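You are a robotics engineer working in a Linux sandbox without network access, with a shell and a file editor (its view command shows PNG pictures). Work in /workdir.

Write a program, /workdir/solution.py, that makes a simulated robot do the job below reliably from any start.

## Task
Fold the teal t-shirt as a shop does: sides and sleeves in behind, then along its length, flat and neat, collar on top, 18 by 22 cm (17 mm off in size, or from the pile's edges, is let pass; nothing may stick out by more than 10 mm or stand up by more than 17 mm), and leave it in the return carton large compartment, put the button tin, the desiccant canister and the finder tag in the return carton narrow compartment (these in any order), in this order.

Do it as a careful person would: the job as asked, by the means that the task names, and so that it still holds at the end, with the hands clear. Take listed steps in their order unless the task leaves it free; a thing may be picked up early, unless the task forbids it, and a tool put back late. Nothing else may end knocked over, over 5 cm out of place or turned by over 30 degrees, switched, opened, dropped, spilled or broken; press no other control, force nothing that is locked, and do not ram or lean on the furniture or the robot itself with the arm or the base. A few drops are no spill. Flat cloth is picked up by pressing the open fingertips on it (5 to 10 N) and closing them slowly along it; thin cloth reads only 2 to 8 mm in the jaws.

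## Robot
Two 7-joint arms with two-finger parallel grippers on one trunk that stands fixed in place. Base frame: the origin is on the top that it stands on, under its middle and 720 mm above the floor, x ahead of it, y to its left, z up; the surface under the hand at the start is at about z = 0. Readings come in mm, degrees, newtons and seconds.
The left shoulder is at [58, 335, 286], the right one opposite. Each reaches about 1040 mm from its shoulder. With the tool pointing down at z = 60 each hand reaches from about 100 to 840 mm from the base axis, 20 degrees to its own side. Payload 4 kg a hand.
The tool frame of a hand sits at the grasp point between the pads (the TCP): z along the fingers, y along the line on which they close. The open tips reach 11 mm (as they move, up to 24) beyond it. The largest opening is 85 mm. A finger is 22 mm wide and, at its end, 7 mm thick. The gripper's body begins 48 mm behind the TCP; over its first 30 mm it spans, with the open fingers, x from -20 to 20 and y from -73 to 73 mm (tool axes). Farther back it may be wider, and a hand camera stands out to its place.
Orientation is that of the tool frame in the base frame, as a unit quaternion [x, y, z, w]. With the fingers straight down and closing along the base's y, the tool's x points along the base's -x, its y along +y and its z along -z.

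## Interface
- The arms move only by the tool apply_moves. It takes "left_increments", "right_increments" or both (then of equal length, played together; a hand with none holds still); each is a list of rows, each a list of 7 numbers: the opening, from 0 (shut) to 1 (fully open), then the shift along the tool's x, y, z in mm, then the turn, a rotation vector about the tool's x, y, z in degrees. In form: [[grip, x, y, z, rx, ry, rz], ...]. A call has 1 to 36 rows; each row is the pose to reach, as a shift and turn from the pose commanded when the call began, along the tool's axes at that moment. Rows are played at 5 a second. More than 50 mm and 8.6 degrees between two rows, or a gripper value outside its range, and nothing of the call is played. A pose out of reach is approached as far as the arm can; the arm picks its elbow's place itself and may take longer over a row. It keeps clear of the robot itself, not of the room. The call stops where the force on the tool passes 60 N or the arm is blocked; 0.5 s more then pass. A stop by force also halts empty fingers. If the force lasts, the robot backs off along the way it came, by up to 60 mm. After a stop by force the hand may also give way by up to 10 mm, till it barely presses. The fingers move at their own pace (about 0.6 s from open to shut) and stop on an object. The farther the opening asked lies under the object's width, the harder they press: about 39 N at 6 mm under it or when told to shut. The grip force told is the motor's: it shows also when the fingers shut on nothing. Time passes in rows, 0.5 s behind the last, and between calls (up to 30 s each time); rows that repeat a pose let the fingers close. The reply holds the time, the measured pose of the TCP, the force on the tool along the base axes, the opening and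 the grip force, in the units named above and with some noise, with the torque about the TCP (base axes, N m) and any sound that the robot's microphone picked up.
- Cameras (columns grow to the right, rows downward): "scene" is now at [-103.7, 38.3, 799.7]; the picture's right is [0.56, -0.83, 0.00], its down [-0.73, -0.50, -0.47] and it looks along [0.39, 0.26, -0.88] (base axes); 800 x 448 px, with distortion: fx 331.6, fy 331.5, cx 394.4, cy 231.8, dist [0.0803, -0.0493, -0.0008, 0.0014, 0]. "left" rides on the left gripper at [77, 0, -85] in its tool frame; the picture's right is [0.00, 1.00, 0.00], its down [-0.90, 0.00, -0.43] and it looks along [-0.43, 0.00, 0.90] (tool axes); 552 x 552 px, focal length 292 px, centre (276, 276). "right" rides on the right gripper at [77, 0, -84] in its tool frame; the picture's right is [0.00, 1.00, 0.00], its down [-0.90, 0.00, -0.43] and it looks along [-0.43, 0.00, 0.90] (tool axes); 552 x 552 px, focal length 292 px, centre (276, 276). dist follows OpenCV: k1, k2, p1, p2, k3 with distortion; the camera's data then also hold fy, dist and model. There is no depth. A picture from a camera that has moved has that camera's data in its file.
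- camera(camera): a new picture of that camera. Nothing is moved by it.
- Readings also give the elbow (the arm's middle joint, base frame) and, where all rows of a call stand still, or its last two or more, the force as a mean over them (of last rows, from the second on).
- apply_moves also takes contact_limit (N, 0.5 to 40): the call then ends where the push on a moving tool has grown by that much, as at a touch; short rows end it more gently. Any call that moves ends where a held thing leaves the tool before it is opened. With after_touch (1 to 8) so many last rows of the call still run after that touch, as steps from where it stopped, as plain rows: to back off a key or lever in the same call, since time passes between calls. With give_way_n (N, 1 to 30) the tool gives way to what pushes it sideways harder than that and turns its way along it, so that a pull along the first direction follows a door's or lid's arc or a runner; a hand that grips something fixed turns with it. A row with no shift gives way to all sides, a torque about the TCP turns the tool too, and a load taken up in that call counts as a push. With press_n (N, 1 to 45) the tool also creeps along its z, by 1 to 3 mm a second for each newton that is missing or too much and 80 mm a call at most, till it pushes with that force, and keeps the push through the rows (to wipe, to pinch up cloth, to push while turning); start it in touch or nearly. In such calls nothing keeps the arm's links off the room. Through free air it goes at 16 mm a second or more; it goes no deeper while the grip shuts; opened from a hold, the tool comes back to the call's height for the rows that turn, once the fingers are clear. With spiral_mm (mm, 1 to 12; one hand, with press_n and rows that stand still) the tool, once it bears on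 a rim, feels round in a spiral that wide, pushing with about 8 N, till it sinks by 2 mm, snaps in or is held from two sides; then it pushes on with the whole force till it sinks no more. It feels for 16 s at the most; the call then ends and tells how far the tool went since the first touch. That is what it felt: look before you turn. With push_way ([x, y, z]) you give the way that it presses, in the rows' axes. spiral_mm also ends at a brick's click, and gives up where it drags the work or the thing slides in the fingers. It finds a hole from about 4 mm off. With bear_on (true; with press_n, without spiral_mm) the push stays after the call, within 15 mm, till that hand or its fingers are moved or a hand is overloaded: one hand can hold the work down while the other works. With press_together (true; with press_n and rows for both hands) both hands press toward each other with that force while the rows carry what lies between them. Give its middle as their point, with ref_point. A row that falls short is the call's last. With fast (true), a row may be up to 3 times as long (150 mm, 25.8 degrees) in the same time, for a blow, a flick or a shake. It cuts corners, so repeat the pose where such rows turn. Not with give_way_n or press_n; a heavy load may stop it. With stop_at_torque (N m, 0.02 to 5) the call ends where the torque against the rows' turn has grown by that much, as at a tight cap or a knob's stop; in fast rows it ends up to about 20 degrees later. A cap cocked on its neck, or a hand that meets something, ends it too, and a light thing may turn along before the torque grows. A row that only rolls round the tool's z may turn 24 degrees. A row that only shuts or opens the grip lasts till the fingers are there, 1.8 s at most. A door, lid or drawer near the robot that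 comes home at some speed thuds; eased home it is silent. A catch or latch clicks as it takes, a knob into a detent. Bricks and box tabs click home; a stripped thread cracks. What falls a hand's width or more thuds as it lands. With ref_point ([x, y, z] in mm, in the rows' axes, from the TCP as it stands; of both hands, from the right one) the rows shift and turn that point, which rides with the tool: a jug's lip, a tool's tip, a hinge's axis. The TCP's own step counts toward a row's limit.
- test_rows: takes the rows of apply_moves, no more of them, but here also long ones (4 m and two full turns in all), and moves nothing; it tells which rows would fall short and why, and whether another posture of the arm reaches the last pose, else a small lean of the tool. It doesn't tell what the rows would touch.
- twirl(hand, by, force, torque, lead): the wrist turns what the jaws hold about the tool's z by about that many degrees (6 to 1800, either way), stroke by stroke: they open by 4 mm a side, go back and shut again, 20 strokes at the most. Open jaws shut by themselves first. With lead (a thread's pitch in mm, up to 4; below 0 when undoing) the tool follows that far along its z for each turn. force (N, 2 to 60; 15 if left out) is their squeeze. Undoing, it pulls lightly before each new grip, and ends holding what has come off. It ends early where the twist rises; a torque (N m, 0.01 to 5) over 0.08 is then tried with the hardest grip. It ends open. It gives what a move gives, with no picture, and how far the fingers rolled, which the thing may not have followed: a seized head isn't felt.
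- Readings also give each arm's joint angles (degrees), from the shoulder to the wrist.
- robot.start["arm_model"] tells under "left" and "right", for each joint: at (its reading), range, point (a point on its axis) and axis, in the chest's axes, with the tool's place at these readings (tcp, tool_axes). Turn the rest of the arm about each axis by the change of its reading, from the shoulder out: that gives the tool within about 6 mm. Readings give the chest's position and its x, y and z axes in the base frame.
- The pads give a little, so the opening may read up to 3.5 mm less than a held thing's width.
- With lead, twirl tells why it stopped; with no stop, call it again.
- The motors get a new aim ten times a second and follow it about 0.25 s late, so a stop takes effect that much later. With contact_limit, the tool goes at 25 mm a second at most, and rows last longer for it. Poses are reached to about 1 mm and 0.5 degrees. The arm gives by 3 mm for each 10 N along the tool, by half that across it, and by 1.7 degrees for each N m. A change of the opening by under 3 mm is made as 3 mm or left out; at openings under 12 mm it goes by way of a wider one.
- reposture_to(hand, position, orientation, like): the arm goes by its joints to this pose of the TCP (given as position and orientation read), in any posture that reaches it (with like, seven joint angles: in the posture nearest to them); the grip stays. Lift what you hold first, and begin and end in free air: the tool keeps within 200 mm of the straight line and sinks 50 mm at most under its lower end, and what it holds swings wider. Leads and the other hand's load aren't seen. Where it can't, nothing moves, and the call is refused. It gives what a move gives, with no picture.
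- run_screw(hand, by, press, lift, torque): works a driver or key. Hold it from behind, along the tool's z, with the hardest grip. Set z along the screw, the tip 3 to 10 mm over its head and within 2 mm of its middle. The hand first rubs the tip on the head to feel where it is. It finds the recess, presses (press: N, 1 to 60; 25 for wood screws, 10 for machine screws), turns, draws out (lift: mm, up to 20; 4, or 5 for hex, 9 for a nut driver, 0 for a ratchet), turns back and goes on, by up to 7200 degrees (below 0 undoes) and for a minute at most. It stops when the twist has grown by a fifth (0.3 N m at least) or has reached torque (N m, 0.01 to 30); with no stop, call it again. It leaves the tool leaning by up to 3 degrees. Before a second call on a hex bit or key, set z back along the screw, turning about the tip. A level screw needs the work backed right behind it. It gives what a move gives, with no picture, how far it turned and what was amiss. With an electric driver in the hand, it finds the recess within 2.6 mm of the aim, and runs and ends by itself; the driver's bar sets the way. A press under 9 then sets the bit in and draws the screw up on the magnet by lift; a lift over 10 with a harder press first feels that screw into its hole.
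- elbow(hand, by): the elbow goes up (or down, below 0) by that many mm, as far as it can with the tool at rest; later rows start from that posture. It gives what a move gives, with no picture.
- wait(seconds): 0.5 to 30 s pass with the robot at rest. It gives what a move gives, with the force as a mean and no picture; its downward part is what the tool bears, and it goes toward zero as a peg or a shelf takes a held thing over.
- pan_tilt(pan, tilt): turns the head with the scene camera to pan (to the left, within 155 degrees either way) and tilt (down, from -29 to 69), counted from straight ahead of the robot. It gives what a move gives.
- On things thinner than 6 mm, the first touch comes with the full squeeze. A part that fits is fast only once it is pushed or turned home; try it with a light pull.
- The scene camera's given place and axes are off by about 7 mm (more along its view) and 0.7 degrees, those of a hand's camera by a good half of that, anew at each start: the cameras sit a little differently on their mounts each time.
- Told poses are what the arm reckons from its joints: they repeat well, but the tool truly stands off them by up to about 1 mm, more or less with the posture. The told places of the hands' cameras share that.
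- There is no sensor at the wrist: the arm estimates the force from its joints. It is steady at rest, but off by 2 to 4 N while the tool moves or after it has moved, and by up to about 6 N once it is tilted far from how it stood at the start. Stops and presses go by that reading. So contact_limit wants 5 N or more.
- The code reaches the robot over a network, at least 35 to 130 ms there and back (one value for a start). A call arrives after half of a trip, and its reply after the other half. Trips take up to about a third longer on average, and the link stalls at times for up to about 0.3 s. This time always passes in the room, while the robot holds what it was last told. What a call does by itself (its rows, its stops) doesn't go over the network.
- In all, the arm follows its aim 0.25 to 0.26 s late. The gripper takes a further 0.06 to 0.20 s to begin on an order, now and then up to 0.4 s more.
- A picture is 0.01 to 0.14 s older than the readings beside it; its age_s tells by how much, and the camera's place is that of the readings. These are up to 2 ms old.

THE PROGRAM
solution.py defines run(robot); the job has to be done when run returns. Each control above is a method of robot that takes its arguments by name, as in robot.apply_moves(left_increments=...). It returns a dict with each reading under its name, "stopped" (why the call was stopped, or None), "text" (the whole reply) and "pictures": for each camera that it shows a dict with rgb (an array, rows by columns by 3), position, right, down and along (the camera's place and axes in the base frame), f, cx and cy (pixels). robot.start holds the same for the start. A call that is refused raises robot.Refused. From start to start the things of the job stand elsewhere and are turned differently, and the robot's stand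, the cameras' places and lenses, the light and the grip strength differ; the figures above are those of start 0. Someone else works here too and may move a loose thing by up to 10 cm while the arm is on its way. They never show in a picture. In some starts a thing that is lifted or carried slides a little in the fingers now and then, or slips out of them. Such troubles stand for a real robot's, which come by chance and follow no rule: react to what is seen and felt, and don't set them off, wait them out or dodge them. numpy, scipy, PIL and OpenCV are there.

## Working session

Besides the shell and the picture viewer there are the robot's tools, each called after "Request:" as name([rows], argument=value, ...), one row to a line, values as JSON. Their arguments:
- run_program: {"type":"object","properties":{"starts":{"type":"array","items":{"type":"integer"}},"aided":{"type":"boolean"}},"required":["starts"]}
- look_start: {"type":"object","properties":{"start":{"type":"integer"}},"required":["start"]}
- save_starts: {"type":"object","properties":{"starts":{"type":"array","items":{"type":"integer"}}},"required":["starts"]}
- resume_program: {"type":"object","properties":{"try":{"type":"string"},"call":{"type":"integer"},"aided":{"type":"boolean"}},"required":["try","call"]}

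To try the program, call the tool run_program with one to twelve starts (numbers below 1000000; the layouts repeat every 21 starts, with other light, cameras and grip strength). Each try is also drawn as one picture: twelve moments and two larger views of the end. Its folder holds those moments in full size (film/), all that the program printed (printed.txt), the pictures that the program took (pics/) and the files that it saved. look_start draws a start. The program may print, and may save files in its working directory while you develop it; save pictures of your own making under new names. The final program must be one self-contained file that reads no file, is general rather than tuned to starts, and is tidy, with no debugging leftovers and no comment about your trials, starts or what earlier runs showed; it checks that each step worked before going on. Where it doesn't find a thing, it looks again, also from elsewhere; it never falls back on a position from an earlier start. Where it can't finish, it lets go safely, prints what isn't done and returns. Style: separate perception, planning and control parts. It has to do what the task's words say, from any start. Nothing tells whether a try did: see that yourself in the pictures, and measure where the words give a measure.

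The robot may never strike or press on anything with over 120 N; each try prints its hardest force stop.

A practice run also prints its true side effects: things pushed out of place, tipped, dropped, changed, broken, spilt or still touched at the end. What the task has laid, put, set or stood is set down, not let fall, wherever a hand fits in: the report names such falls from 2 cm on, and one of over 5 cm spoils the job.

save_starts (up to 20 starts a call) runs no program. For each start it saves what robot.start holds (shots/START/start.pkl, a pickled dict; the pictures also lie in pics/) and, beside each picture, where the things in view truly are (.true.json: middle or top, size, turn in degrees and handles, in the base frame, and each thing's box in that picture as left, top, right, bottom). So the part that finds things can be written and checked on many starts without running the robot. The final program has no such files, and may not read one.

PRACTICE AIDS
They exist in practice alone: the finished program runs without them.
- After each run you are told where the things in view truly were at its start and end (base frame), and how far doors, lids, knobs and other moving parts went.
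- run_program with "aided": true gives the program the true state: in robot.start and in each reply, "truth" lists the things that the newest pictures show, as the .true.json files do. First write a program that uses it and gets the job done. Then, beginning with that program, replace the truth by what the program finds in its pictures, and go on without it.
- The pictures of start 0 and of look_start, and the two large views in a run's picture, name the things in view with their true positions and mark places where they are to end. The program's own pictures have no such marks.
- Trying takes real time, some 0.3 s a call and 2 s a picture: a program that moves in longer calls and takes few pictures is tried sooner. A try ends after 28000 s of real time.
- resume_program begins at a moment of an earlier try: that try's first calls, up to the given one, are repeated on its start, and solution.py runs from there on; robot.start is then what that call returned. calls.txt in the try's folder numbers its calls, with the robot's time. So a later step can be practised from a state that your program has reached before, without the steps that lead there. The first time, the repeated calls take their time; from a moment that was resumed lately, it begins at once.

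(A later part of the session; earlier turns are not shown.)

```bash
cd /workdir && cat src/a_head.py src/b_perception.py
```

```text
"""Folds a teal t-shirt, lays it in the return carton and puts three small things beside it.

Lengths are in mm and angles in degrees. The work frame has its origin under the robot, u along
the wall behind the counter, v away from that wall and z up.
"""
from collections import namedtuple
from contextlib import suppress

import cv2
import numpy as np
from scipy import ndimage, optimize
from scipy.spatial.transform import Rotation

LEFT, RIGHT = "left", "right"
SIDE = {LEFT: 1, RIGHT: -1}

# Half of the flat shirt's outline, from the middle of the hem; the collar lies toward -y.
HEM_CORNER, ARMPIT, CUFF_FOOT, CUFF = (158, 0), (163, -256), (201, -253), (252, -334)
SHOULDER, COLLAR, SHIRT_AREA = (143, -394), (54, -435), 152000
COLLAR_TO_PRINT = 158
PILE_SIZE = np.array([180.0, 220.0])

COUNTER_DEPTH = 700.0
CARTON_SIZE, CARTON_HEIGHT, CARTON_FLOOR = np.array([226.0, 330.0]), 36.0, 4.0
DIVIDER, LARGE_MIDDLE, NARROW_MIDDLE = 102.0, -30.5, 133.0  # along the carton, from its middle
LARGE_SIZE, NARROW_SIZE = np.array([220.0, 263.0]), np.array([220.0, 58.0])

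Thing = namedtuple("Thing", "name colour length width height slot")
THINGS = (Thing("button tin", "red", 37, 37, 20, -66),
          Thing("desiccant canister", "white", 26, 26, 34, 70),
          Thing("finder tag", "orange", 50, 28, 21, 4))


class Setback(Exception):
    """A step did not work, or what it needs was not found."""


# ------------------------------------------------------------------------------------- geometry

def unit(angle):
    return np.stack([np.cos(np.radians(angle)), np.sin(np.radians(angle))], -1)


def heading(vector):
    return float(np.degrees(np.arctan2(vector[1], vector[0])))


def length(vectors):
    return np.linalg.norm(vectors, axis=-1)


def wrapped(angle, period=360):
    return (angle + period / 2) % period - period / 2


def turned(points, angle):
    x, y = unit(angle)
    return np.asarray(points, float) @ np.array([[x, y], [-y, x]])


def polyline(corners, gap=12):
    """Evenly spaced points along the lines between the corners."""
    corners = np.asarray(corners, float)
    return np.vstack([np.linspace(a, b, int(length(b - a) / gap) + 1, endpoint=False)
                      for a, b in zip(corners, corners[1:])] + [corners[-1:]])


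def rectangle(size):
    return np.array([(1, 1), (-1, 1), (-1, -1), (1, -1), (1, 1)]) * np.asarray(size) / 2


class Frame:
    """A place and a direction on the counter."""

    def __init__(self, origin, angle):
        self.origin, self.angle = np.asarray(origin, float), float(angle)

    def world(self, points):
        return self.origin + turned(points, self.angle)

    def local(self, points):
        return turned(np.asarray(points) - self.origin, -self.angle)

    def gap(self, points, size):
        """How far the points lie outside a rectangle of that size about the origin."""
        return length(np.clip(abs(self.local(points)) - np.asarray(size) / 2, 0, None))


# ----------------------------------------------------------------------------------- perception

def blurred(field, width):
    return cv2.GaussianBlur(field.astype(np.float32), (0, 0), width)


def trimmed(mask, tint):
    """The mask with its edge where the tint is halfway between that inside and that outside."""
    core, ground = ndimage.binary_erosion(mask, iterations=3), ~ndimage.binary_dilation(mask, iterations=7)
    inside, outside = (blurred(tint * part, 7) / (blurred(part, 7) + 1e-9) for part in (core, ground))
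    return core | (ndimage.binary_dilation(core, iterations=12) & ~ground & (2 * tint > inside + outside))


class Picture:
    """A camera's picture with the camera's place in the work frame.

    `error` is how far the camera sees things off at 500 mm, along its right, down and view.
    """

    def __init__(self, data, to_work, error=np.zeros(3)):
        self.data, self.rgb = data, blurred(data["rgb"], 0.6)
        self.axes = to_work.apply([data["right"], data["down"], data["along"]])
        self.position = to_work.apply(data["position"]) - (error * (0.5, 0.5, 1)) @ self.axes
        self.focal = np.array([data["f"], data.get("fy") or data["f"]])
        self.middle = np.array([data["cx"], data["cy"]]) + self.focal * error[:2] / 1000
        self.distortion = data.get("dist")

    def colours(self, points, height):
        """The colours seen at a grid of points (u, v) at that height; black where out of view."""
        rays = (np.dstack([points, np.full(points.shape[:2], height)]) - self.position) @ self.axes.T
        x, y = (rays[..., axis] / np.maximum(rays[..., 2], 1) for axis in (0, 1))
        square = x * x + y * y
        if self.distortion is not None:
            k1, k2, p1, p2, k3 = self.distortion
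            radial = 1 + square * (k1 + square * (k2 + square * k3))
            x, y = (x * radial + 2 * p1 * x * y + p2 * (square + 2 * x * x),
                    y * radial + 2 * p2 * x * y + p1 * (square + 2 * y * y))
        pixels = np.where(square[..., None] < 2.5, np.dstack([x, y]) * self.focal + self.middle, -9)
        return cv2.remap(self.rgb, pixels.astype(np.float32), None, cv2.INTER_LINEAR)


class TopView:
    """A picture as seen from straight above at one height, with a cell for each mm."""

    def __init__(self, picture, height, middle, size):
        self.corner = np.round(np.asarray(middle) - np.asarray(size) / 2)
        self.grid = np.dstack(np.meshgrid(np.arange(size[0]), np.arange(size[1]))) + self.corner
        self.red, self.green, self.blue = np.moveaxis(picture.colours(self.grid, height), -1, 0)
        self.seen = self.green > 0

    def teal(self):
        tint = (self.green + self.blue) / 2 - self.red
        strong = tint > (self.red + self.green + self.blue) / 15 + 4
        return trimmed(strong & (self.green > 0.8 * self.blue), tint)

    def yellowish(self):
        """Where cardboard or the shirt's print shows."""
        return (self.green - self.blue > 0.17 * (self.green + self.blue) + 2) & (self.red > 0.85 * self.green)

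    def tints(self, bare):
        """How much redder, more orange, whiter and greyer each cell is than the bare counter."""
        red, green, blue = (part / np.median(part[bare]) for part in (self.red, self.green, self.blue))
        yellow = green - blue > 0.3 * (red - green)
        return {"red": (red - green) * ~yellow, "orange": (red - blue) * yellow * (red > 0.93 * green),
                "white": np.minimum(1.2 * red, 0.9 * blue) - 1, "grey": (0.84 * blue - red) * ~self.teal()}

    def at(self, field, points):
        cells = np.moveaxis(np.asarray(points) - self.corner, -1, 0)[::-1]
        return ndimage.map_coordinates(field, cells, order=1, mode="nearest")


def patches(mask, least):
    """The connected patches of a mask with at least that area, holes filled, largest first."""
    mask = cv2.morphologyEx(mask.astype(np.uint8), cv2.MORPH_OPEN, np.ones((3, 3), np.uint8))
    rims = cv2.findContours(mask, cv2.RETR_EXTERNAL, cv2.CHAIN_APPROX_NONE)[0]
    for rim in sorted(rims, key=cv2.contourArea, reverse=True):
        if cv2.contourArea(rim) >= least:
            yield cv2.drawContours(np.zeros_like(mask), [rim], 0, 1, cv2.FILLED) > 0, rim[:, 0]


class Outline:
    """One patch of a top view."""

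    def __init__(self, view, mask, rim):
        self.view, self.mask = view, mask
        self.points, self.rim = view.grid[mask], rim + view.corner
        self.middle = self.points.mean(0)
        inside, outside = (cv2.distanceTransform(part.astype(np.uint8), cv2.DIST_L2, 5)
                           for part in (mask, ~mask))
        self.depths = inside - outside

    def depth(self, points):
        """How far the points lie inside the rim; below 0 outside."""
        return self.view.at(self.depths, points)

    def fit(self, edges, inner, angles=range(-180, 180, 6)):
        """The frame that lays `edges` on the rim with `inner` covered, and the mean miss."""
        def misses(points):
            depth = self.depth(points)
            depth[..., len(edges):] = np.minimum(depth[..., len(edges):], 0)
            return depth

        def rough(angle):
            placed = turned(shape, angle)
            origins = self.rim[::7] - placed[0]
            cost = np.minimum(abs(misses(origins[:, None] + placed)), 30).sum(1)
            return cost.min(), *origins[cost.argmin()], angle

        shape = np.vstack([edges, inner])
        best = optimize.least_squares(lambda x: misses(Frame(x[:2], x[2]).world(shape)),
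                                      min(map(rough, angles))[1:], loss="soft_l1", f_scale=3,
                                      x_scale=(1, 1, 0.3), diff_step=1e-3, max_nfev=30)
        return Frame(best.x[:2], wrapped(best.x[2])), abs(best.fun).sum() / len(edges)

    def box(self, about=0):
        """Frame and size of the smallest rectangle round the patch, its x nearest to `about`."""
        middle, _, angle = cv2.minAreaRect(self.rim.astype(np.float32))
        frame = Frame(middle, about + wrapped(angle - about, 90))
        return frame, np.ptp(frame.local(self.rim), axis=0) + 1


def find_wall(picture, angles, distances):
    """Direction of the wall's foot and its distance to the right of the robot's middle."""
    def contrast(angle):
        feet = np.dstack(np.meshgrid(np.arange(-200, 900, 20), -distances))
        wall, counter = (picture.colours(turned(feet + (0, shift), angle), 0)[..., 1:].sum(-1)
                         for shift in (-gap, gap))
        step = np.clip(np.log((wall + 1) / (counter + 1)), -0.1, 0.8)
        return (step * (wall > 0) * (counter > 0)).sum(1)

    gap = 1.5 * (distances[1] - distances[0])
    scores = np.array([contrast(angle) for angle in angles])
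    angle, distance = np.unravel_index(scores.argmax(), scores.shape)
    if scores.max() < 3:
        raise Setback("the wall behind the counter is not in view")
    return angles[angle], distances[distance]


def find_carton(picture, middle, size):
    """The carton's frame; its y points to the narrow compartment."""
    view = TopView(picture, CARTON_HEIGHT, middle, size)
    edges, inner = polyline(rectangle(CARTON_SIZE)), polyline(rectangle(CARTON_SIZE / 2), 50)
    cardboard, area = view.yellowish(), CARTON_SIZE.prod()
    filled = ndimage.binary_closing(cardboard | view.teal(), iterations=3)
    fits = [Outline(view, mask, rim).fit(edges, inner, range(-90, 90, 5))
            for whole in (cardboard, filled) for mask, rim in patches(whole, 0.6 * area)
            if cardboard[mask].sum() > 0.12 * area]
    frame, miss = min(fits, key=lambda fit: fit[1], default=(None, np.inf))
    if miss > 25:
        raise Setback("the return carton is not in view")
    across = np.dstack(np.meshgrid(np.arange(-80, 81, 8), DIVIDER + np.arange(-16, 17)))
    ridges = [abs(np.diff(view.at(view.green, frame.world(end * across)).mean(1), 2)).sum()
              for end in (1, -1)]
    return frame if ridges[0] > ridges[1] else Frame(frame.origin, wrapped(frame.angle + 180))


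def carton_scale(picture, carton):
    """How much enlarged the carton shows; its sides are where the cardboard's colour drops most."""
    steps, excess = np.arange(-12, 12, 0.25), 0
    for turn, (across, along) in zip((0, 90, 180, 270), 2 * [CARTON_SIZE, CARTON_SIZE[::-1]]):
        side = turned(np.dstack(np.meshgrid(across / 2 + steps, np.linspace(-0.4, 0.4, 60) * along)), turn)
        tint = np.median(picture.colours(carton.world(side), CARTON_HEIGHT), 0) @ (1, 1, -2)
        excess += steps[ndimage.gaussian_filter1d(tint, 3, order=1).argmin()]
    return 1 + excess / CARTON_SIZE.sum()


def find_camera_error(pictures, to_work, place):
    """The camera's error, from the carton's size and place in two opposite views."""
    distance = pictures[1].position[2] - CARTON_HEIGHT
    scale = np.mean([carton_scale(picture, find_carton(picture, place, (440, 540))) for picture in pictures])
    error = np.array([0, 0, distance * (1 / scale - 1)])
    first, second = (find_carton(Picture(picture.data, to_work, error), place, (440, 540))
                     for picture in pictures)
    error[:2] = pictures[1].axes[:2, :2] @ (second.origin - first.origin) * 250 / distance
    return error


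def top_face(outline, picture, thing):
    """The frame of a thing's top in a patch, and by how much the patch is too long and too wide."""
    frame, extent = outline.box()
    if extent[1] > extent[0]:
        frame, extent = Frame(frame.origin, frame.angle + 90), extent[::-1]
    # The thing's sides show toward the camera, and lengthen the patch that way.
    sides = -frame.local(picture.position[:2]) * thing.height / picture.position[2]
    excess = extent - (thing.length, thing.width)
    shift = np.clip(excess, 0, abs(sides))
    return Frame(frame.world(np.sign(sides) * shift / 2), frame.angle), excess - shift


def find_thing(picture, thing, middle, size, carton, wall):
    """The frame of a small thing on the counter or in the carton, its x along the thing, or None."""
    view = TopView(picture, thing.height, middle, size)
    on_counter = (view.seen & (abs(view.grid[..., 1] - wall - COUNTER_DEPTH / 2) < COUNTER_DEPTH / 2)
                  & (length(view.grid - picture.position[:2]) < 0.8 * picture.position[2]))
    bare = on_counter & (carton.gap(view.grid, CARTON_SIZE) > 10)
    if not bare.any():
        return None
    tints, found = view.tints(bare), []
    tint = tints[thing.colour]
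    for level in (0.3, 0.55, 0.9):
        for patch in patches(tint > level, 0.6 * thing.length * thing.width):
            outline = Outline(view, *patch)
            frame, excess = top_face(outline, picture, thing)
            inside, near, far = (abs(outline.depths + gap) < 2.5 for gap in (-4, 4, 8))
            contrast = np.median(tint[inside]) - np.median(tint[far])
            stands_free = np.median(tints["grey"][far]) <= 0 and (
                thing.colour == "red" or (tints["red"][near] > 0.3).mean() < 0.4)
            if (contrast > 0.5 and stands_free and on_counter[inside].mean() > 0.7
                    and -6 < excess.min() <= excess.max() < 13):
                found.append((abs(excess).sum() - 5 * contrast, frame))
    return min(found, key=lambda match: match[0])[1] if found else None


Flank = namedtuple("Flank", "side sleeve hem miss")


class Shirt(Outline):
    """The shirt as it shows from above."""

    def __init__(self, picture, height, middle, size):
        view = TopView(picture, height, middle, size)
        patch = next(patches(view.teal(), 8000), None)
        if patch is None:
            raise Setback("the t-shirt is not in view")
        super().__init__(view, *patch)
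        self.shows_print = (view.yellowish() & self.mask).sum() > 120

    def edge(self, frame, axis, sign, at, half=6):
        """How far the cloth reaches along a signed axis of the frame, in a band about `at`."""
        rim = frame.local(self.rim)
        band = rim[abs(rim[:, 1 - axis] - at) <= half, axis]
        if not len(band):
            raise Setback("the t-shirt's edge is not where it should be")
        return sign * (sign * band).max()

    def tip(self, scores):
        """The best scored point of the rim, and the heading from there into the cloth."""
        point = self.rim[np.argmax(scores)]
        return point, heading(self.points[length(self.points - point) < 45].mean(0) - point)

    def pointedness(self):
        """For each point of the rim, the share of bare counter round it."""
        return 1 - self.view.at(blurred(self.mask, 18), self.rim)

    def body(self):
        """Frame of the shirt as it lies with its collar to the wall, and the mean and worst miss."""
        half = np.vstack([polyline([HEM_CORNER, (ARMPIT[0], ARMPIT[1] + 25)]),
                          polyline([(6, 0), HEM_CORNER])[:-1], polyline([SHOULDER, COLLAR])])
        edges = np.vstack([half, half * (-1, 1)])
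        inner = polyline([(-130, -300), (130, -300)], 40)
        frame, miss = self.fit(edges, inner, range(-12, 13, 4))
        return frame, miss, abs(self.depth(frame.world(edges))).max()

    def flank(self, side):
        """A sleeve that lies flat and the hem corner below it, each with the shirt's frame; or None."""
        mirror = np.array([side, 1])
        edges = mirror * np.vstack([polyline([CUFF, CUFF_FOOT, np.subtract(CUFF_FOOT, (22, 0))], 6),
                                    polyline([CUFF, SHOULDER])[1:]])
        inner = mirror * polyline([(150, -140), (140, -240), (200, -310), (100, -370)], 40)
        sleeve, miss = self.fit(edges, inner, range(-72, 73, 4))
        rim = sleeve.local(self.rim) * mirror
        corner = rim[np.argmax(rim @ (0.5, 1) - 999 * (rim[:, 0] < 90))]
        if miss > 3.5 or abs(self.depth(sleeve.world(edges))).max() > 13 or abs(corner[1] + 30) > 55:
            return None
        corner, armpit = sleeve.world(mirror * [corner, ARMPIT])
        angle = heading(corner - armpit) - 90
        return Flank(side, sleeve, Frame(corner - turned(mirror * HEM_CORNER, angle), wrapped(angle)), miss)

    def is_flat(self, leeway):
        """Whether the whole shirt shows, with no pleat and nothing tucked under."""
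        frame, miss, worst = self.body()
        span = np.ptp(frame.local(self.rim)[:, 0])
        return miss < 2.8 * leeway and worst < 12 * leeway and span > 2 * CUFF[0] - 35


class Pile(Shirt):
    """The folded shirt; the y of its frame points away from the wall."""

    def __init__(self, picture, height, middle):
        super().__init__(picture, height, middle, (500, 500))
        view, hull = self.view, np.zeros(self.mask.shape, np.uint8)
        cv2.fillConvexPoly(hull, cv2.convexHull((self.rim - view.corner).astype(np.int32)), 1)
        printed = (hull > 0) & view.yellowish() & (view.green > 1.3 * np.median(view.green[self.mask]))
        whole = ndimage.binary_closing(self.mask | printed, iterations=5)
        Outline.__init__(self, view, *next(patches(whole, 8000)))
        self.frame, self.size = self.box()
        self.fill = len(self.points) / self.size.prod()
        self.printed = self.frame.local(view.grid[printed])

    def sticks_out(self):
        """How far the cloth reaches beyond the straight run of its four edges, at the most."""
        rim, worst = self.frame.local(self.rim), 0
        for axis, sign in ((0, 1), (0, -1), (1, 1), (1, -1)):
            span = 0.4 * self.size[1 - axis]
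            run = [sign * self.edge(self.frame, axis, sign, at) for at in np.linspace(-span, span, 15)]
            worst = max(worst, (sign * rim[:, axis]).max() - np.median(run))
        return worst

    def shows_chest(self):
        """Whether the half with the collar lies squarely on top, as told by the place of its print."""
        if len(self.printed) < 1200:
            return False
        across, along = self.printed.T
        from_end = self.size[1] / 2 - np.percentile(along, 98)
        return abs(np.median(across)) < 14 and abs(from_end - COLLAR_TO_PRINT) < 8
```

```bash
cd /workdir && cat src/c_planning.py src/d_control.py
```

```text
# ------------------------------------------------------------------------------------- planning
# A pose is the array (u, v, z, turn, lean u, lean v, grip): the point between the fingertips, the
# heading of the hand's camera side, the fingers' lean from straight down, and the opening (0 to 1).

JAW = 85.0
PINCH_DEPTH = 18.0
HEM_DEPTH = 28.0
ELBOW_ROOM = 110.0
HEM_HOLDS = {LEFT: (56, 0, -10), RIGHT: (-56, 0, 14)}
CAMERA_FROM_TIPS = np.array([77.0, 0.0, -110.0])


def pose(place, z, turn, grip=0.0, lean=(0, 0)):
    return np.array([*place, z, turn, *lean, grip], float)


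def changed(base, rise=0, grip=None):
    return pose(base[:2], base[2] + rise, base[3], base[6] if grip is None else grip, base[4:6])


def orientation(turn, lean):
    lean = np.radians(lean)
    tilt = np.stack([lean[..., 1], -lean[..., 0], 0 * lean[..., 0]], -1)
    return Rotation.from_rotvec(tilt) * Rotation.from_euler("xz", [180, turn], degrees=True)


def tip_reach(grip):
    """How far the fingertips reach beyond the tool's centre point."""
    return np.interp(grip, [0.25, 0.5, 0.75, 1.0], [24.7, 22.6, 18.8, 12.3])


def view_pose(place, height, turn):
    """The pose that has the hand's camera above a place, looking nearly straight down."""
    lean = 10 * unit(turn)
    tips = np.array([*place, height]) - orientation(turn, lean).apply(CAMERA_FROM_TIPS)
    return pose(tips[:2], tips[2], turn, 0, lean)


def in_rows(start, waypoints, step):
    """Cuts the ways of the hands, played together, into rows that the robot accepts."""
    rows = []
    for end in waypoints:
        change = end - start
        travel = length(change[:, :3]) + 0.45 * length(change[:, 4:6]) + 27 * abs(change[:, 6])
        count = max(travel.max() / step, length(change[:, 3:6]).max() / 8, 1)
        rows.extend(np.linspace(start, end, int(np.ceil(count - 1e-6)) + 1)[1:])
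        start = end
    return rows


def tool_frame(each):
    """Place and rotation of the tool's centre point in a pose."""
    rotation = orientation(each[3], each[4:6])
    return each[:3] - rotation.apply([0, 0, tip_reach(each[6])]), rotation


class Linkage:
    """An arm's joints in the work frame. The robot turns them by as little as each step needs."""

    def __init__(self, start, to_work, hand):
        model, chest = start["arm_model"][hand], np.array(start["chest position"])
        self.readings, self.limits = np.array(model["at"]), np.transpose(model["range"])
        self.points = to_work.apply(np.vstack([model["point"], model["tcp"]]) + chest)
        self.axes = to_work.apply(model["axis"] / length(model["axis"])[:, None])
        self.tool_axes = to_work.apply(model["tool_axes"]).T

    def at(self, joints):
        """The points on the joints with the tool's last, the tool's axes and the Jacobian."""
        turns = Rotation.from_rotvec(self.axes * (joints - self.readings)[:, None], degrees=True)
        points, axes, total = [self.points[0]], [], np.eye(3)
        for turn, axis, link in zip(turns.as_matrix(), self.axes, np.diff(self.points, axis=0)):
            total = total @ turn
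            axes.append(total @ axis)
            points.append(points[-1] + total @ link)
        levers = np.cross(axes, points[-1] - np.array(points[:-1]))
        return points, total @ self.tool_axes, np.hstack([levers, 300 * np.array(axes)]).T

    def toward(self, joints, place, axes):
        points, now, jacobian = self.at(joints)
        miss = np.r_[place - points[-1], 300 * Rotation.from_matrix(axes @ now.T).as_rotvec()]
        step = jacobian.T @ np.linalg.solve(jacobian @ jacobian.T + 100 * np.eye(6), miss)
        return np.clip(joints + np.degrees(step), *self.limits)

    def swung(self, joints, angle):
        """The joints with the elbow swung round by about that angle, and the tool where it is."""
        points, axes, _ = self.at(joints)
        for _ in range(int(abs(angle) / 3)):
            free = np.linalg.svd(self.at(joints)[2])[2][-1]
            joints = self.toward(joints + 3 * np.sign(angle * free[2]) * free / abs(free).max(), points[-1], axes)
        return joints

    def least_v(self, joints, rows):
        """How far toward the wall the elbow will come while the hand follows the rows."""
        least = self.at(joints)[0][3][1]
        for place, rotation in map(tool_frame, rows):
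            for _ in range(2):
                joints = self.toward(joints, place, rotation.as_matrix())
            least = min(least, self.at(joints)[0][3][1])
        return least


class Reach:
    """Leans a hand just enough to keep its arm within its limits and clear of the room."""

    LEANS = np.array([(u, v) for u in range(-75, 76, 3) for v in range(-75, 76, 3)], float)
    HULL = np.array([(x, y, -72) for x in (-20, 20) for y in (-70, 70)]
                    + [(x, y, -134) for x in (-42, 42) for y in (-62, 62)]
                    + [(98, y, -109) for y in (-20, 20)]
                    + [(x, y, -194) for x in (-45, 85) for y in (-48, 48)], float)

    def __init__(self, start, to_work, wall):
        self.wall = wall
        self.linkages = {hand: Linkage(start, to_work, hand) for hand in SIDE}
        self.shoulders = {hand: linkage.points[1] for hand, linkage in self.linkages.items()}
        self.links = length(np.diff(self.linkages[LEFT].points[1::2], axis=0)) + (0, 0, tip_reach(0))

    def bearing(self, hand, place):
        return heading(np.asarray(place[:2]) - self.shoulders[hand][:2])

    def turn_for(self, hand, place, axis, liked):
        """The turn along an axis, either way, that the wrist allows and that is nearest `liked`."""
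        bearing = self.bearing(hand, place)
        turns = [axis + 180 * k for k in range(-3, 4) if abs(axis + 180 * k - bearing) < 150]
        return min(turns, key=lambda turn: abs(turn - liked))

    def strain(self, hand, tips, turn, leans):
        """By how much the arm would break its limits, for each of the leans."""
        upper, fore, palm = self.links
        axes = orientation(turn, leans).as_matrix()
        fingers, shoulder = axes[..., 2], self.shoulders[hand]
        wrist = tips - palm * fingers
        span, radius = length(wrist - shoulder), length((wrist - shoulder)[:, :2])
        outward = (wrist - shoulder)[:, :2] / radius[:, None]
        rise = (np.arctan2(wrist[:, 2] - shoulder[2], radius)
                + np.arccos(np.clip((upper ** 2 + span ** 2 - fore ** 2) / (2 * upper * span), -1, 1)))
        elbow = shoulder + upper * np.c_[np.cos(rise)[:, None] * outward, np.sin(rise)]
        forearm = (wrist - elbow) / length(wrist - elbow)[:, None]
        bend = np.degrees(np.arccos(np.clip((forearm * fingers).sum(1), -1, 1)))
        hull = tips + np.einsum("nij,kj->kni", axes, self.HULL)
        faults = [272 - span, span - 712, 150 - radius, 3 * (bend - 108), 85 - wrist[:, 2],
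                  self.wall + 95 - wrist[:, 1], self.wall + 100 - elbow[:, 1],
                  shoulder[0] - 100 - elbow[:, 0] if hand == RIGHT else 0 * span,
                  100 - length(wrist[:, :2]), 80 - length((elbow + wrist)[:, :2] / 2),
                  *(self.wall + 12 - hull[..., 1]), *(12 - hull[..., 2]), *(62 - length(hull[..., :2])),
                  *np.minimum(350 - hull[..., 2], 65 - length(hull[..., :2] - self.shoulders[LEFT][:2]))]
        if hand == RIGHT and tips[1] < self.wall + 218:
            # With a straight wrist the elbow can swing out, and here the wall is next to it.
            slant = [np.degrees(np.arctan2((way[:, :2] * outward).sum(1), -way[:, 2]))
                     for way in (forearm, fingers)]
            faults.append(3 * (18 - slant[0] + slant[1]))
        return np.clip(faults, 0, None).sum(0)

    def settled(self, hand, wanted, slack=0, level=False):
        """The wanted pose, with the nearest lean at which the arm can take it.

        With `level`, a lean that keeps both fingertips at one height is preferred.
        """
        if self.strain(hand, wanted[:3], wanted[3], wanted[None, 4:6])[0] <= slack:
            return wanted
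        cost = (5 * self.strain(hand, wanted[:3], wanted[3], self.LEANS) + length(self.LEANS - wanted[4:6])
                + 4 * level * abs(self.LEANS @ unit(wanted[3] + 90)))
        return pose(wanted[:2], wanted[2], wanted[3], wanted[6], self.LEANS[cost.argmin()])

    def swing_for(self, hand, joints, rows):
        """By how much to swing the elbow round first, so that the rows don't lead it to the wall."""
        linkage, options = self.linkages[hand], []
        for angle in (0, 15, -15, 30, -30, 45, -45, 75, -75):
            least = linkage.least_v(linkage.swung(joints, angle), rows)
            if least > self.wall + ELBOW_ROOM:
                return angle
            options.append((least - abs(angle) / 3, angle))
        return max(options)[1]

    def rows(self, poses, ways, step):
        """Rows (row, hand, pose) that lead from the present poses along the ways."""
        def settled(steps, slack):
            return [np.array([self.settled(hand, each, slack) for hand, each in zip(ways, both)])
                    for both in steps]

        start = np.array([poses[hand] for hand in ways])
        rows = in_rows(start, settled(zip(*ways.values()), 3), step)
        return in_rows(start, settled(rows, 15), step + 1)


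# `thickness` is that of the layers under the inner finger.
Pinch = namedtuple("Pinch", "spot turn grip inward lean thickness", defaults=(None, (0, 0), 0))


def plan_pinch(reach, hand, pinch):
    """The poses of fingers that stand on the cloth and close on a spot, from open to shut.

    With `inward`, the heading from the cloth's edge into it, the inner finger stays on the spot
    while the outer one sweeps the edge up against it. On thick cloth the hand leans over as it
    shuts, to keep the outer finger on the counter.
    """
    def touching(opening, thickness=0):
        half, inward = opening * JAW / 2, 0 if pinch.inward is None else unit(pinch.inward)
        leaning = lean + inward * min(np.degrees(thickness / (2 * half + 3)), 22)
        x, y, _ = orientation(pinch.turn, leaning).as_matrix().T
        pad = np.sign((y[:2] * inward).sum())
        outer_raised = np.clip(-pad * half * y[2], 0, 2)
        return pose(pinch.spot - pad * half * y[:2], 11 * abs(x[2]) + half * abs(y[2]) - outer_raised - thickness / 2,
                    pinch.turn, opening, leaning)

    lean = np.array(pinch.lean, float)
    for opening in (0, pinch.grip):
        lean = reach.settled(hand, touching(opening), level=True)[4:6]
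    return [touching(opening, pinch.thickness) for opening in np.linspace(pinch.grip, 0, int(11 * pinch.grip) + 1)]


def plan_level_pinch(reach, hand, pinch):
    """The pinch's poses, turned where the arm would else lean a fingertip off the counter."""
    def awkwardness(plan):
        turn, lean = plan[0][3], plan[0][4:6]
        return max(12, length(lean) / 3, abs(lean @ unit(turn + 90)))

    variants = [pinch._replace(turn=pinch.turn + by, inward=None if pinch.inward is None else pinch.inward + by)
                for by in (0, 35, -35)]
    return min((plan_pinch(reach, hand, variant) for variant in variants), key=awkwardness)


def side_pinch(shirt, frame, side, y, turn):
    """A pinch of the shirt's side edge, at that distance from the hem."""
    spot = frame.world((shirt.edge(frame, 0, side, y, 9) - side * PINCH_DEPTH, y))
    return Pinch(spot, turn + frame.angle, 0.44, frame.angle + 90 + 90 * side)


def plan_holds(shirt, frame, edge):
    """For each hand a pinch on an edge of the shirt, and its place in the flat shirt's frame.

    The edge is "hem", "shoulders", or a side: 1 toward the carton, -1 toward the robot.
    """
    def hem_corner(side, turn):
        y = rim[np.argmax(rim @ (side, 1)), 1] - PINCH_DEPTH
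        return side_pinch(shirt, frame, side, y, turn), (side * (HEM_CORNER[0] - 15), -PINCH_DEPTH)

    def cuff(side):
        y = rim[np.argmax(rim @ (side, -0.2)), 1] + 6
        return side_pinch(shirt, frame, side, y, 90), (side * (CUFF[0] - 17), CUFF[1] + 6)

    def shoulder(side):
        x, inward = side * (SHOULDER[0] - 15), frame.angle + 90 + 20 * side
        spot = frame.world((x, shirt.edge(frame, 1, -1, x, 3) + PINCH_DEPTH + 4))
        return Pinch(spot, inward - 90, 0.46, inward), (x + side * 6, SHOULDER[1] + 12)

    rim = frame.local(shirt.rim)
    if edge == "hem":
        return {LEFT: hem_corner(1, -90), RIGHT: hem_corner(-1, 90)}
    if edge == "shoulders":
        return {LEFT: shoulder(1), RIGHT: shoulder(-1)}
    return {LEFT: hem_corner(edge, -90), RIGHT: cuff(edge)}


def choose_tip(shirt, reach, carton, hints):
    """The tip that stands out best, handy for the right arm; hints are places to seek (1) or shun (-1)."""
    scores = (length(shirt.rim - shirt.middle) + 250 * shirt.pointedness()
              - 0.3 * length(shirt.rim - reach.shoulders[RIGHT][:2])
              - 600 * (carton.gap(shirt.rim, CARTON_SIZE) < 50))
    for place, liking in hints:
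        scores += 300 * liking * (length(shirt.rim - place) < 100)
    return shirt.tip(scores)


def plan_side_lay(mat, turns, way, beyond):
    """Lays a shirt that hangs by a hem corner and a cuff across the mat, along u (way: 1 or -1).

    The hands trail the far side over the counter as it lands, so that nothing stays tucked under,
    and end that far beyond the mat.
    """
    def at(hand, y, along, z, lean=0):
        u, v = mat.world((way * along, y - 10))
        return pose((max(u, 100) if hand == LEFT else u, v), z, turns[hand], lean=(-way * lean, 0))

    hem = [(-195, 451), (-195, 411), (-195, 386), (-170, 305), (-80, 275), (20, 180),
           (85 + beyond, 60), (144 + beyond, 12, 10)]
    cuff = [(-270, 540), (-270, 500), (-200, 475), (-120, 400), (-30, 320), (70, 215),
            (165 + beyond, 70), (234 + beyond, 12, 10)]
    return {LEFT: [at(LEFT, -PINCH_DEPTH, *point) for point in hem],
            RIGHT: [at(RIGHT, CUFF[1], *point) for point in cuff]}


def plan_fold(frame, start, end, turn, rise, landing, lean, final_lean):
    """An arc that turns the cloth over, from one point of the frame to another."""
    start, end, lean, final_lean = (np.asarray(x, float) for x in (start, end, lean, final_lean))
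    radius = length(end - start) / 2
    return [pose(frame.world(start + (end - start) * (1 - np.cos(np.pi * part)) / 2),
                 rise * radius * np.sin(np.pi * part) + landing * part + 2, turn + frame.angle,
                 lean=turned(lean + (final_lean - lean) * part, frame.angle))
            for part in (0.12, 0.27, 0.42, 0.57, 0.72, 0.87, 1)]


def plan_pair_way(frame, holds, points):
    """The way of two hands that keep their holds (x, turn, lean) in a frame, by its (y, z)."""
    return {hand: [pose(frame.world((x, y)), z, frame.angle + turn, lean=turned((lean, 0), frame.angle))
                   for y, z in points] for hand, (x, turn, lean) in holds.items()}


def plan_hem_pinches(strip, frame):
    """Two pinches of the strip's hem, each on a side that is folded in."""
    return {hand: Pinch(frame.world((x, strip.edge(frame, 1, 1, x) - HEM_DEPTH)), frame.angle + turn, 0.56,
                        frame.angle - 90, turned((lean, -2), frame.angle))
            for hand, (x, turn, lean) in HEM_HOLDS.items()}


def plan_corner_pinches(pile, y):
    """Two pinches of the pile's open end, each on the side folds of both its halves."""
    frame = pile.frame
    return {hand: Pinch(frame.world((pile.edge(frame, 0, side, y, 20) - side * 22, y)), frame.angle, 0.86,
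                        frame.angle + 90, turned((-3 * side, 0), frame.angle), 5)
            for hand, side in SIDE.items()}


def plan_strokes(reach, pile):
    """At each shoulder one finger holds the pile down, while the other strokes it outward."""
    way = []
    for x in (58, -58):
        pinch = Pinch(pile.frame.world((x, pile.size[1] / 2 - 74)), pile.frame.angle, 0.74, pile.frame.angle - 90)
        stroke = [changed(each, CARTON_FLOOR + 4) for each in plan_pinch(reach, LEFT, pinch)[-3::-1]]
        way += [changed(stroke[0], 55), changed(stroke[0], 12), *stroke, stroke[-1], changed(stroke[-1], 55)]
    return way


def plan_pats(pile):
    """Presses the folded end and the middle of the pile flat with both fingertips."""
    way = []
    for x, y in [(46, 0.15), (-46, 0.15), (-46, -0.05), (46, -0.05), (46, -0.26), (-46, -0.26),
                 (-46, -0.42), (46, -0.42)]:
        down = pose(pile.frame.world((x, y * pile.size[1])), CARTON_FLOOR + 8, pile.frame.angle - 90, 0.5)
        way += [changed(down, 42), down, down, changed(down, 38)]
    return way


def plan_grasp(reach, thing, frame, obstacles):
    """The left hand's pose round a small thing, with the most room for its fingers."""
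    round_thing = thing.length == thing.width
    options = []
    for across in range(0, 180, 15) if round_thing else (0, 90):
        width = thing.length if across == 0 else thing.width
        turn = reach.turn_for(LEFT, frame.origin, frame.angle + across + 90, -45)
        for play in (22, 16, 10):
            grip = (width + play) / JAW
            grasp = reach.settled(LEFT, pose(frame.origin, 0.3 * thing.height + 2, turn, grip))
            room = Frame(frame.origin, turn).gap(obstacles, (22, width + play + 22)).min()
            cost = (6 * max(0, 7 - room) - play + 3 * abs(grasp[4:6] @ unit(turn + 90))
                    + abs(turn + 45) / 60 + 22 * (across != 0 and not round_thing))
            options.append((cost, grasp))
    return min(options, key=lambda option: option[0])[1]


def plan_setting(reach, thing, frame, grasp, carton):
    """The pose that stands a grasped thing upright in its slot of the narrow compartment."""
    along = frame.angle if thing.length > thing.width else grasp[3] + 90
    slot = carton.world((thing.slot, NARROW_MIDDLE))
    turn = reach.turn_for(LEFT, slot, grasp[3] + carton.angle - along, grasp[3])
    lean = turned(grasp[4:6], turn - grasp[3])
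    return pose(slot + 0.25 * lean, grasp[2] + CARTON_FLOOR, turn, 0, lean)


# -------------------------------------------------------------------------------------- control

UPPER_ARM_ROLL = {LEFT: (0, 35), RIGHT: (22, 13)}  # the third joint at rest, and its play


class Arms:
    """Moves the hands through poses of the work frame and takes pictures."""

    def __init__(self, robot, to_work, reach):
        self.robot, self.to_work, self.reach = robot, to_work, reach
        self.reply, self.camera_error, self.poses = robot.start, np.zeros(3), {}
        for hand, side in SIDE.items():
            bearing = reach.bearing(hand, to_work.apply(self.reply[hand + "_position"]))
            self.poses[hand] = self.measured(hand, bearing - side * self.joints(hand)[6],
                                             min(self.width(hand) / JAW, 1))

    def width(self, hand):
        return self.reply[hand + "_width"]

    def joints(self, hand):
        return np.array(self.reply[hand + "_joint angles"])

    def measured(self, hand, near_turn, grip):
        rotation = self.to_work * Rotation.from_quat(self.reply[hand + "_orientation"])
        fingers = rotation.apply([0, 0, 1])
        lean = unit(heading(fingers)) * np.degrees(np.arccos(np.clip(-fingers[2], -1, 1)))
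        turn = (orientation(0, lean).inv() * rotation).as_rotvec(degrees=True)[2]
        tips = self.to_work.apply(self.reply[hand + "_position"]) + tip_reach(grip) * fingers
        return pose(tips[:2], tips[2], near_turn + wrapped(-turn - near_turn), grip, lean)

    def increments(self, hand, rows):
        origin, rotation = tool_frame(self.poses[hand])
        back = rotation.inv()
        return [np.r_[np.clip(row[6], 0, 1), back.apply(place - origin),
                      (back * turn).as_rotvec(degrees=True)].tolist()
                for row, (place, turn) in zip(rows, map(tool_frame, rows))]

    def move(self, step=45, contact_limit=None, **ways):
        """Leads the hands along their ways; tells whether a touch ended the move."""
        rows = np.array(self.reach.rows(self.poses, ways, step))
        options = {"contact_limit": contact_limit} if contact_limit else {}
        for first in range(0, len(rows), 36):
            part = dict(zip(ways, rows[first:first + 36].swapaxes(0, 1)))
            for hand in ways:
                if self.poses[hand][2] > 40:
                    self.swing(hand, self.reach.swing_for(hand, self.joints(hand), part[hand]))
            increments = {hand + "_increments": self.increments(hand, part[hand]) for hand in ways}
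            try:
                self.reply = self.robot.apply_moves(**increments, **options)
            except self.robot.Refused as refusal:
                raise Setback(str(refusal)) from refusal
            stopped = self.reply["stopped"]
            for hand in ways:
                aim = part[hand][-1]
                now = self.measured(hand, aim[3], aim[6])
                short = length(now[:3] - aim[:3]) > 12 or length(now[3:6] - aim[3:6]) > 4
                self.poses[hand] = now if stopped or short else aim
            if stopped and not contact_limit:
                raise Setback(stopped)
            if stopped:
                return True
        return False

    def swing(self, hand, angle):
        """Swings the elbow round in small steps, with the hand staying where it is."""
        place, rotation = tool_frame(self.poses[hand])
        to_base, steps = self.to_work.inv(), int(np.ceil(abs(angle) / 20))
        for _ in range(steps):
            like = self.reach.linkages[hand].swung(self.joints(hand), angle / steps)
            try:
                self.reply = self.robot.reposture_to(hand=hand, position=to_base.apply(place).tolist(),
                                                     orientation=(to_base * rotation).as_quat().tolist(),
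                                                     like=like.tolist())
            except self.robot.Refused as refusal:
                return print(f"the {hand} arm keeps its posture:", refusal)

    def unwind(self, hand):
        """Brings the elbow back to its usual side, if the arm has wound itself up."""
        usual, play = UPPER_ARM_ROLL[hand]
        if abs(usual - self.joints(hand)[2]) > play:
            self.swing(hand, usual - self.joints(hand)[2])

    def holds(self, hand):
        return self.poses[hand][6] == 0 and self.width(hand) > 0.2

    def check_hold(self, *hands):
        for hand in hands:
            if not self.holds(hand):
                raise Setback(f"the {hand} hand has no hold of the t-shirt")

    def approach(self, **ways):
        """Moves the hands, and checks that they have got there."""
        self.move(**ways)
        for hand, way in ways.items():
            if length(self.poses[hand][:3] - way[-1][:3]) > 10:
                raise Setback(f"the {hand} hand does not reach its place")

    def pinch(self, plans, clearance):
        """Brings the open fingers down from that height, and closes them."""
        self.approach(**{hand: [changed(self.poses[hand], max(0, clearance - 10 - self.poses[hand][2])),
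                                changed(plan[0], clearance)] for hand, plan in plans.items()})
        for hand, plan in plans.items():
            rows = self.reach.rows(self.poses, {hand: plan}, 45)
            self.swing(hand, self.reach.swing_for(hand, self.joints(hand), [row[0] for row in rows]))
        self.move(**{hand: [changed(plan[0], rise) for rise in (clearance / 2, 9, 0)]
                     for hand, plan in plans.items()})
        self.move(**{hand: plan[1:] for hand, plan in plans.items()})

    def draw(self, step=42, **ways):
        """Moves the hands with the cloth, and checks that they still have it."""
        holding = [hand for hand in ways if self.holds(hand)]
        self.move(step, **ways)
        self.check_hold(*holding)

    def release(self, *hands, grip=0.4, rise=95):
        self.move(**{hand: [changed(self.poses[hand], *step)
                            for step in ((1, grip / 2), (3, grip), (5, grip), (rise, grip))] for hand in hands})

    def open_and_rise(self, hand):
        grip = np.clip((self.width(hand) + 11) / JAW, 0.4, 1)
        self.move(**{hand: [changed(self.poses[hand], rise, grip) for rise in (0, 0, 0, 20, 90)]})

    def let_go(self, hand):
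        """Lowers what the hand holds, if anything, till it stands, and leaves it there."""
        if self.holds(hand):
            self.move(contact_limit=7, **{hand: [changed(self.poses[hand], 8 - self.poses[hand][2])]})
        if self.poses[hand][2] < 100:
            self.open_and_rise(hand)

    def picture(self, camera):
        data = self.robot.camera(camera=camera)["pictures"][camera]
        return Picture(data, self.to_work, self.camera_error * (camera == LEFT))

    def aim_head(self, direction, tilt):
        pan = heading(self.to_work.inv().apply([*unit(direction), 0]))
        self.reply = self.robot.pan_tilt(pan=pan, tilt=tilt)
```

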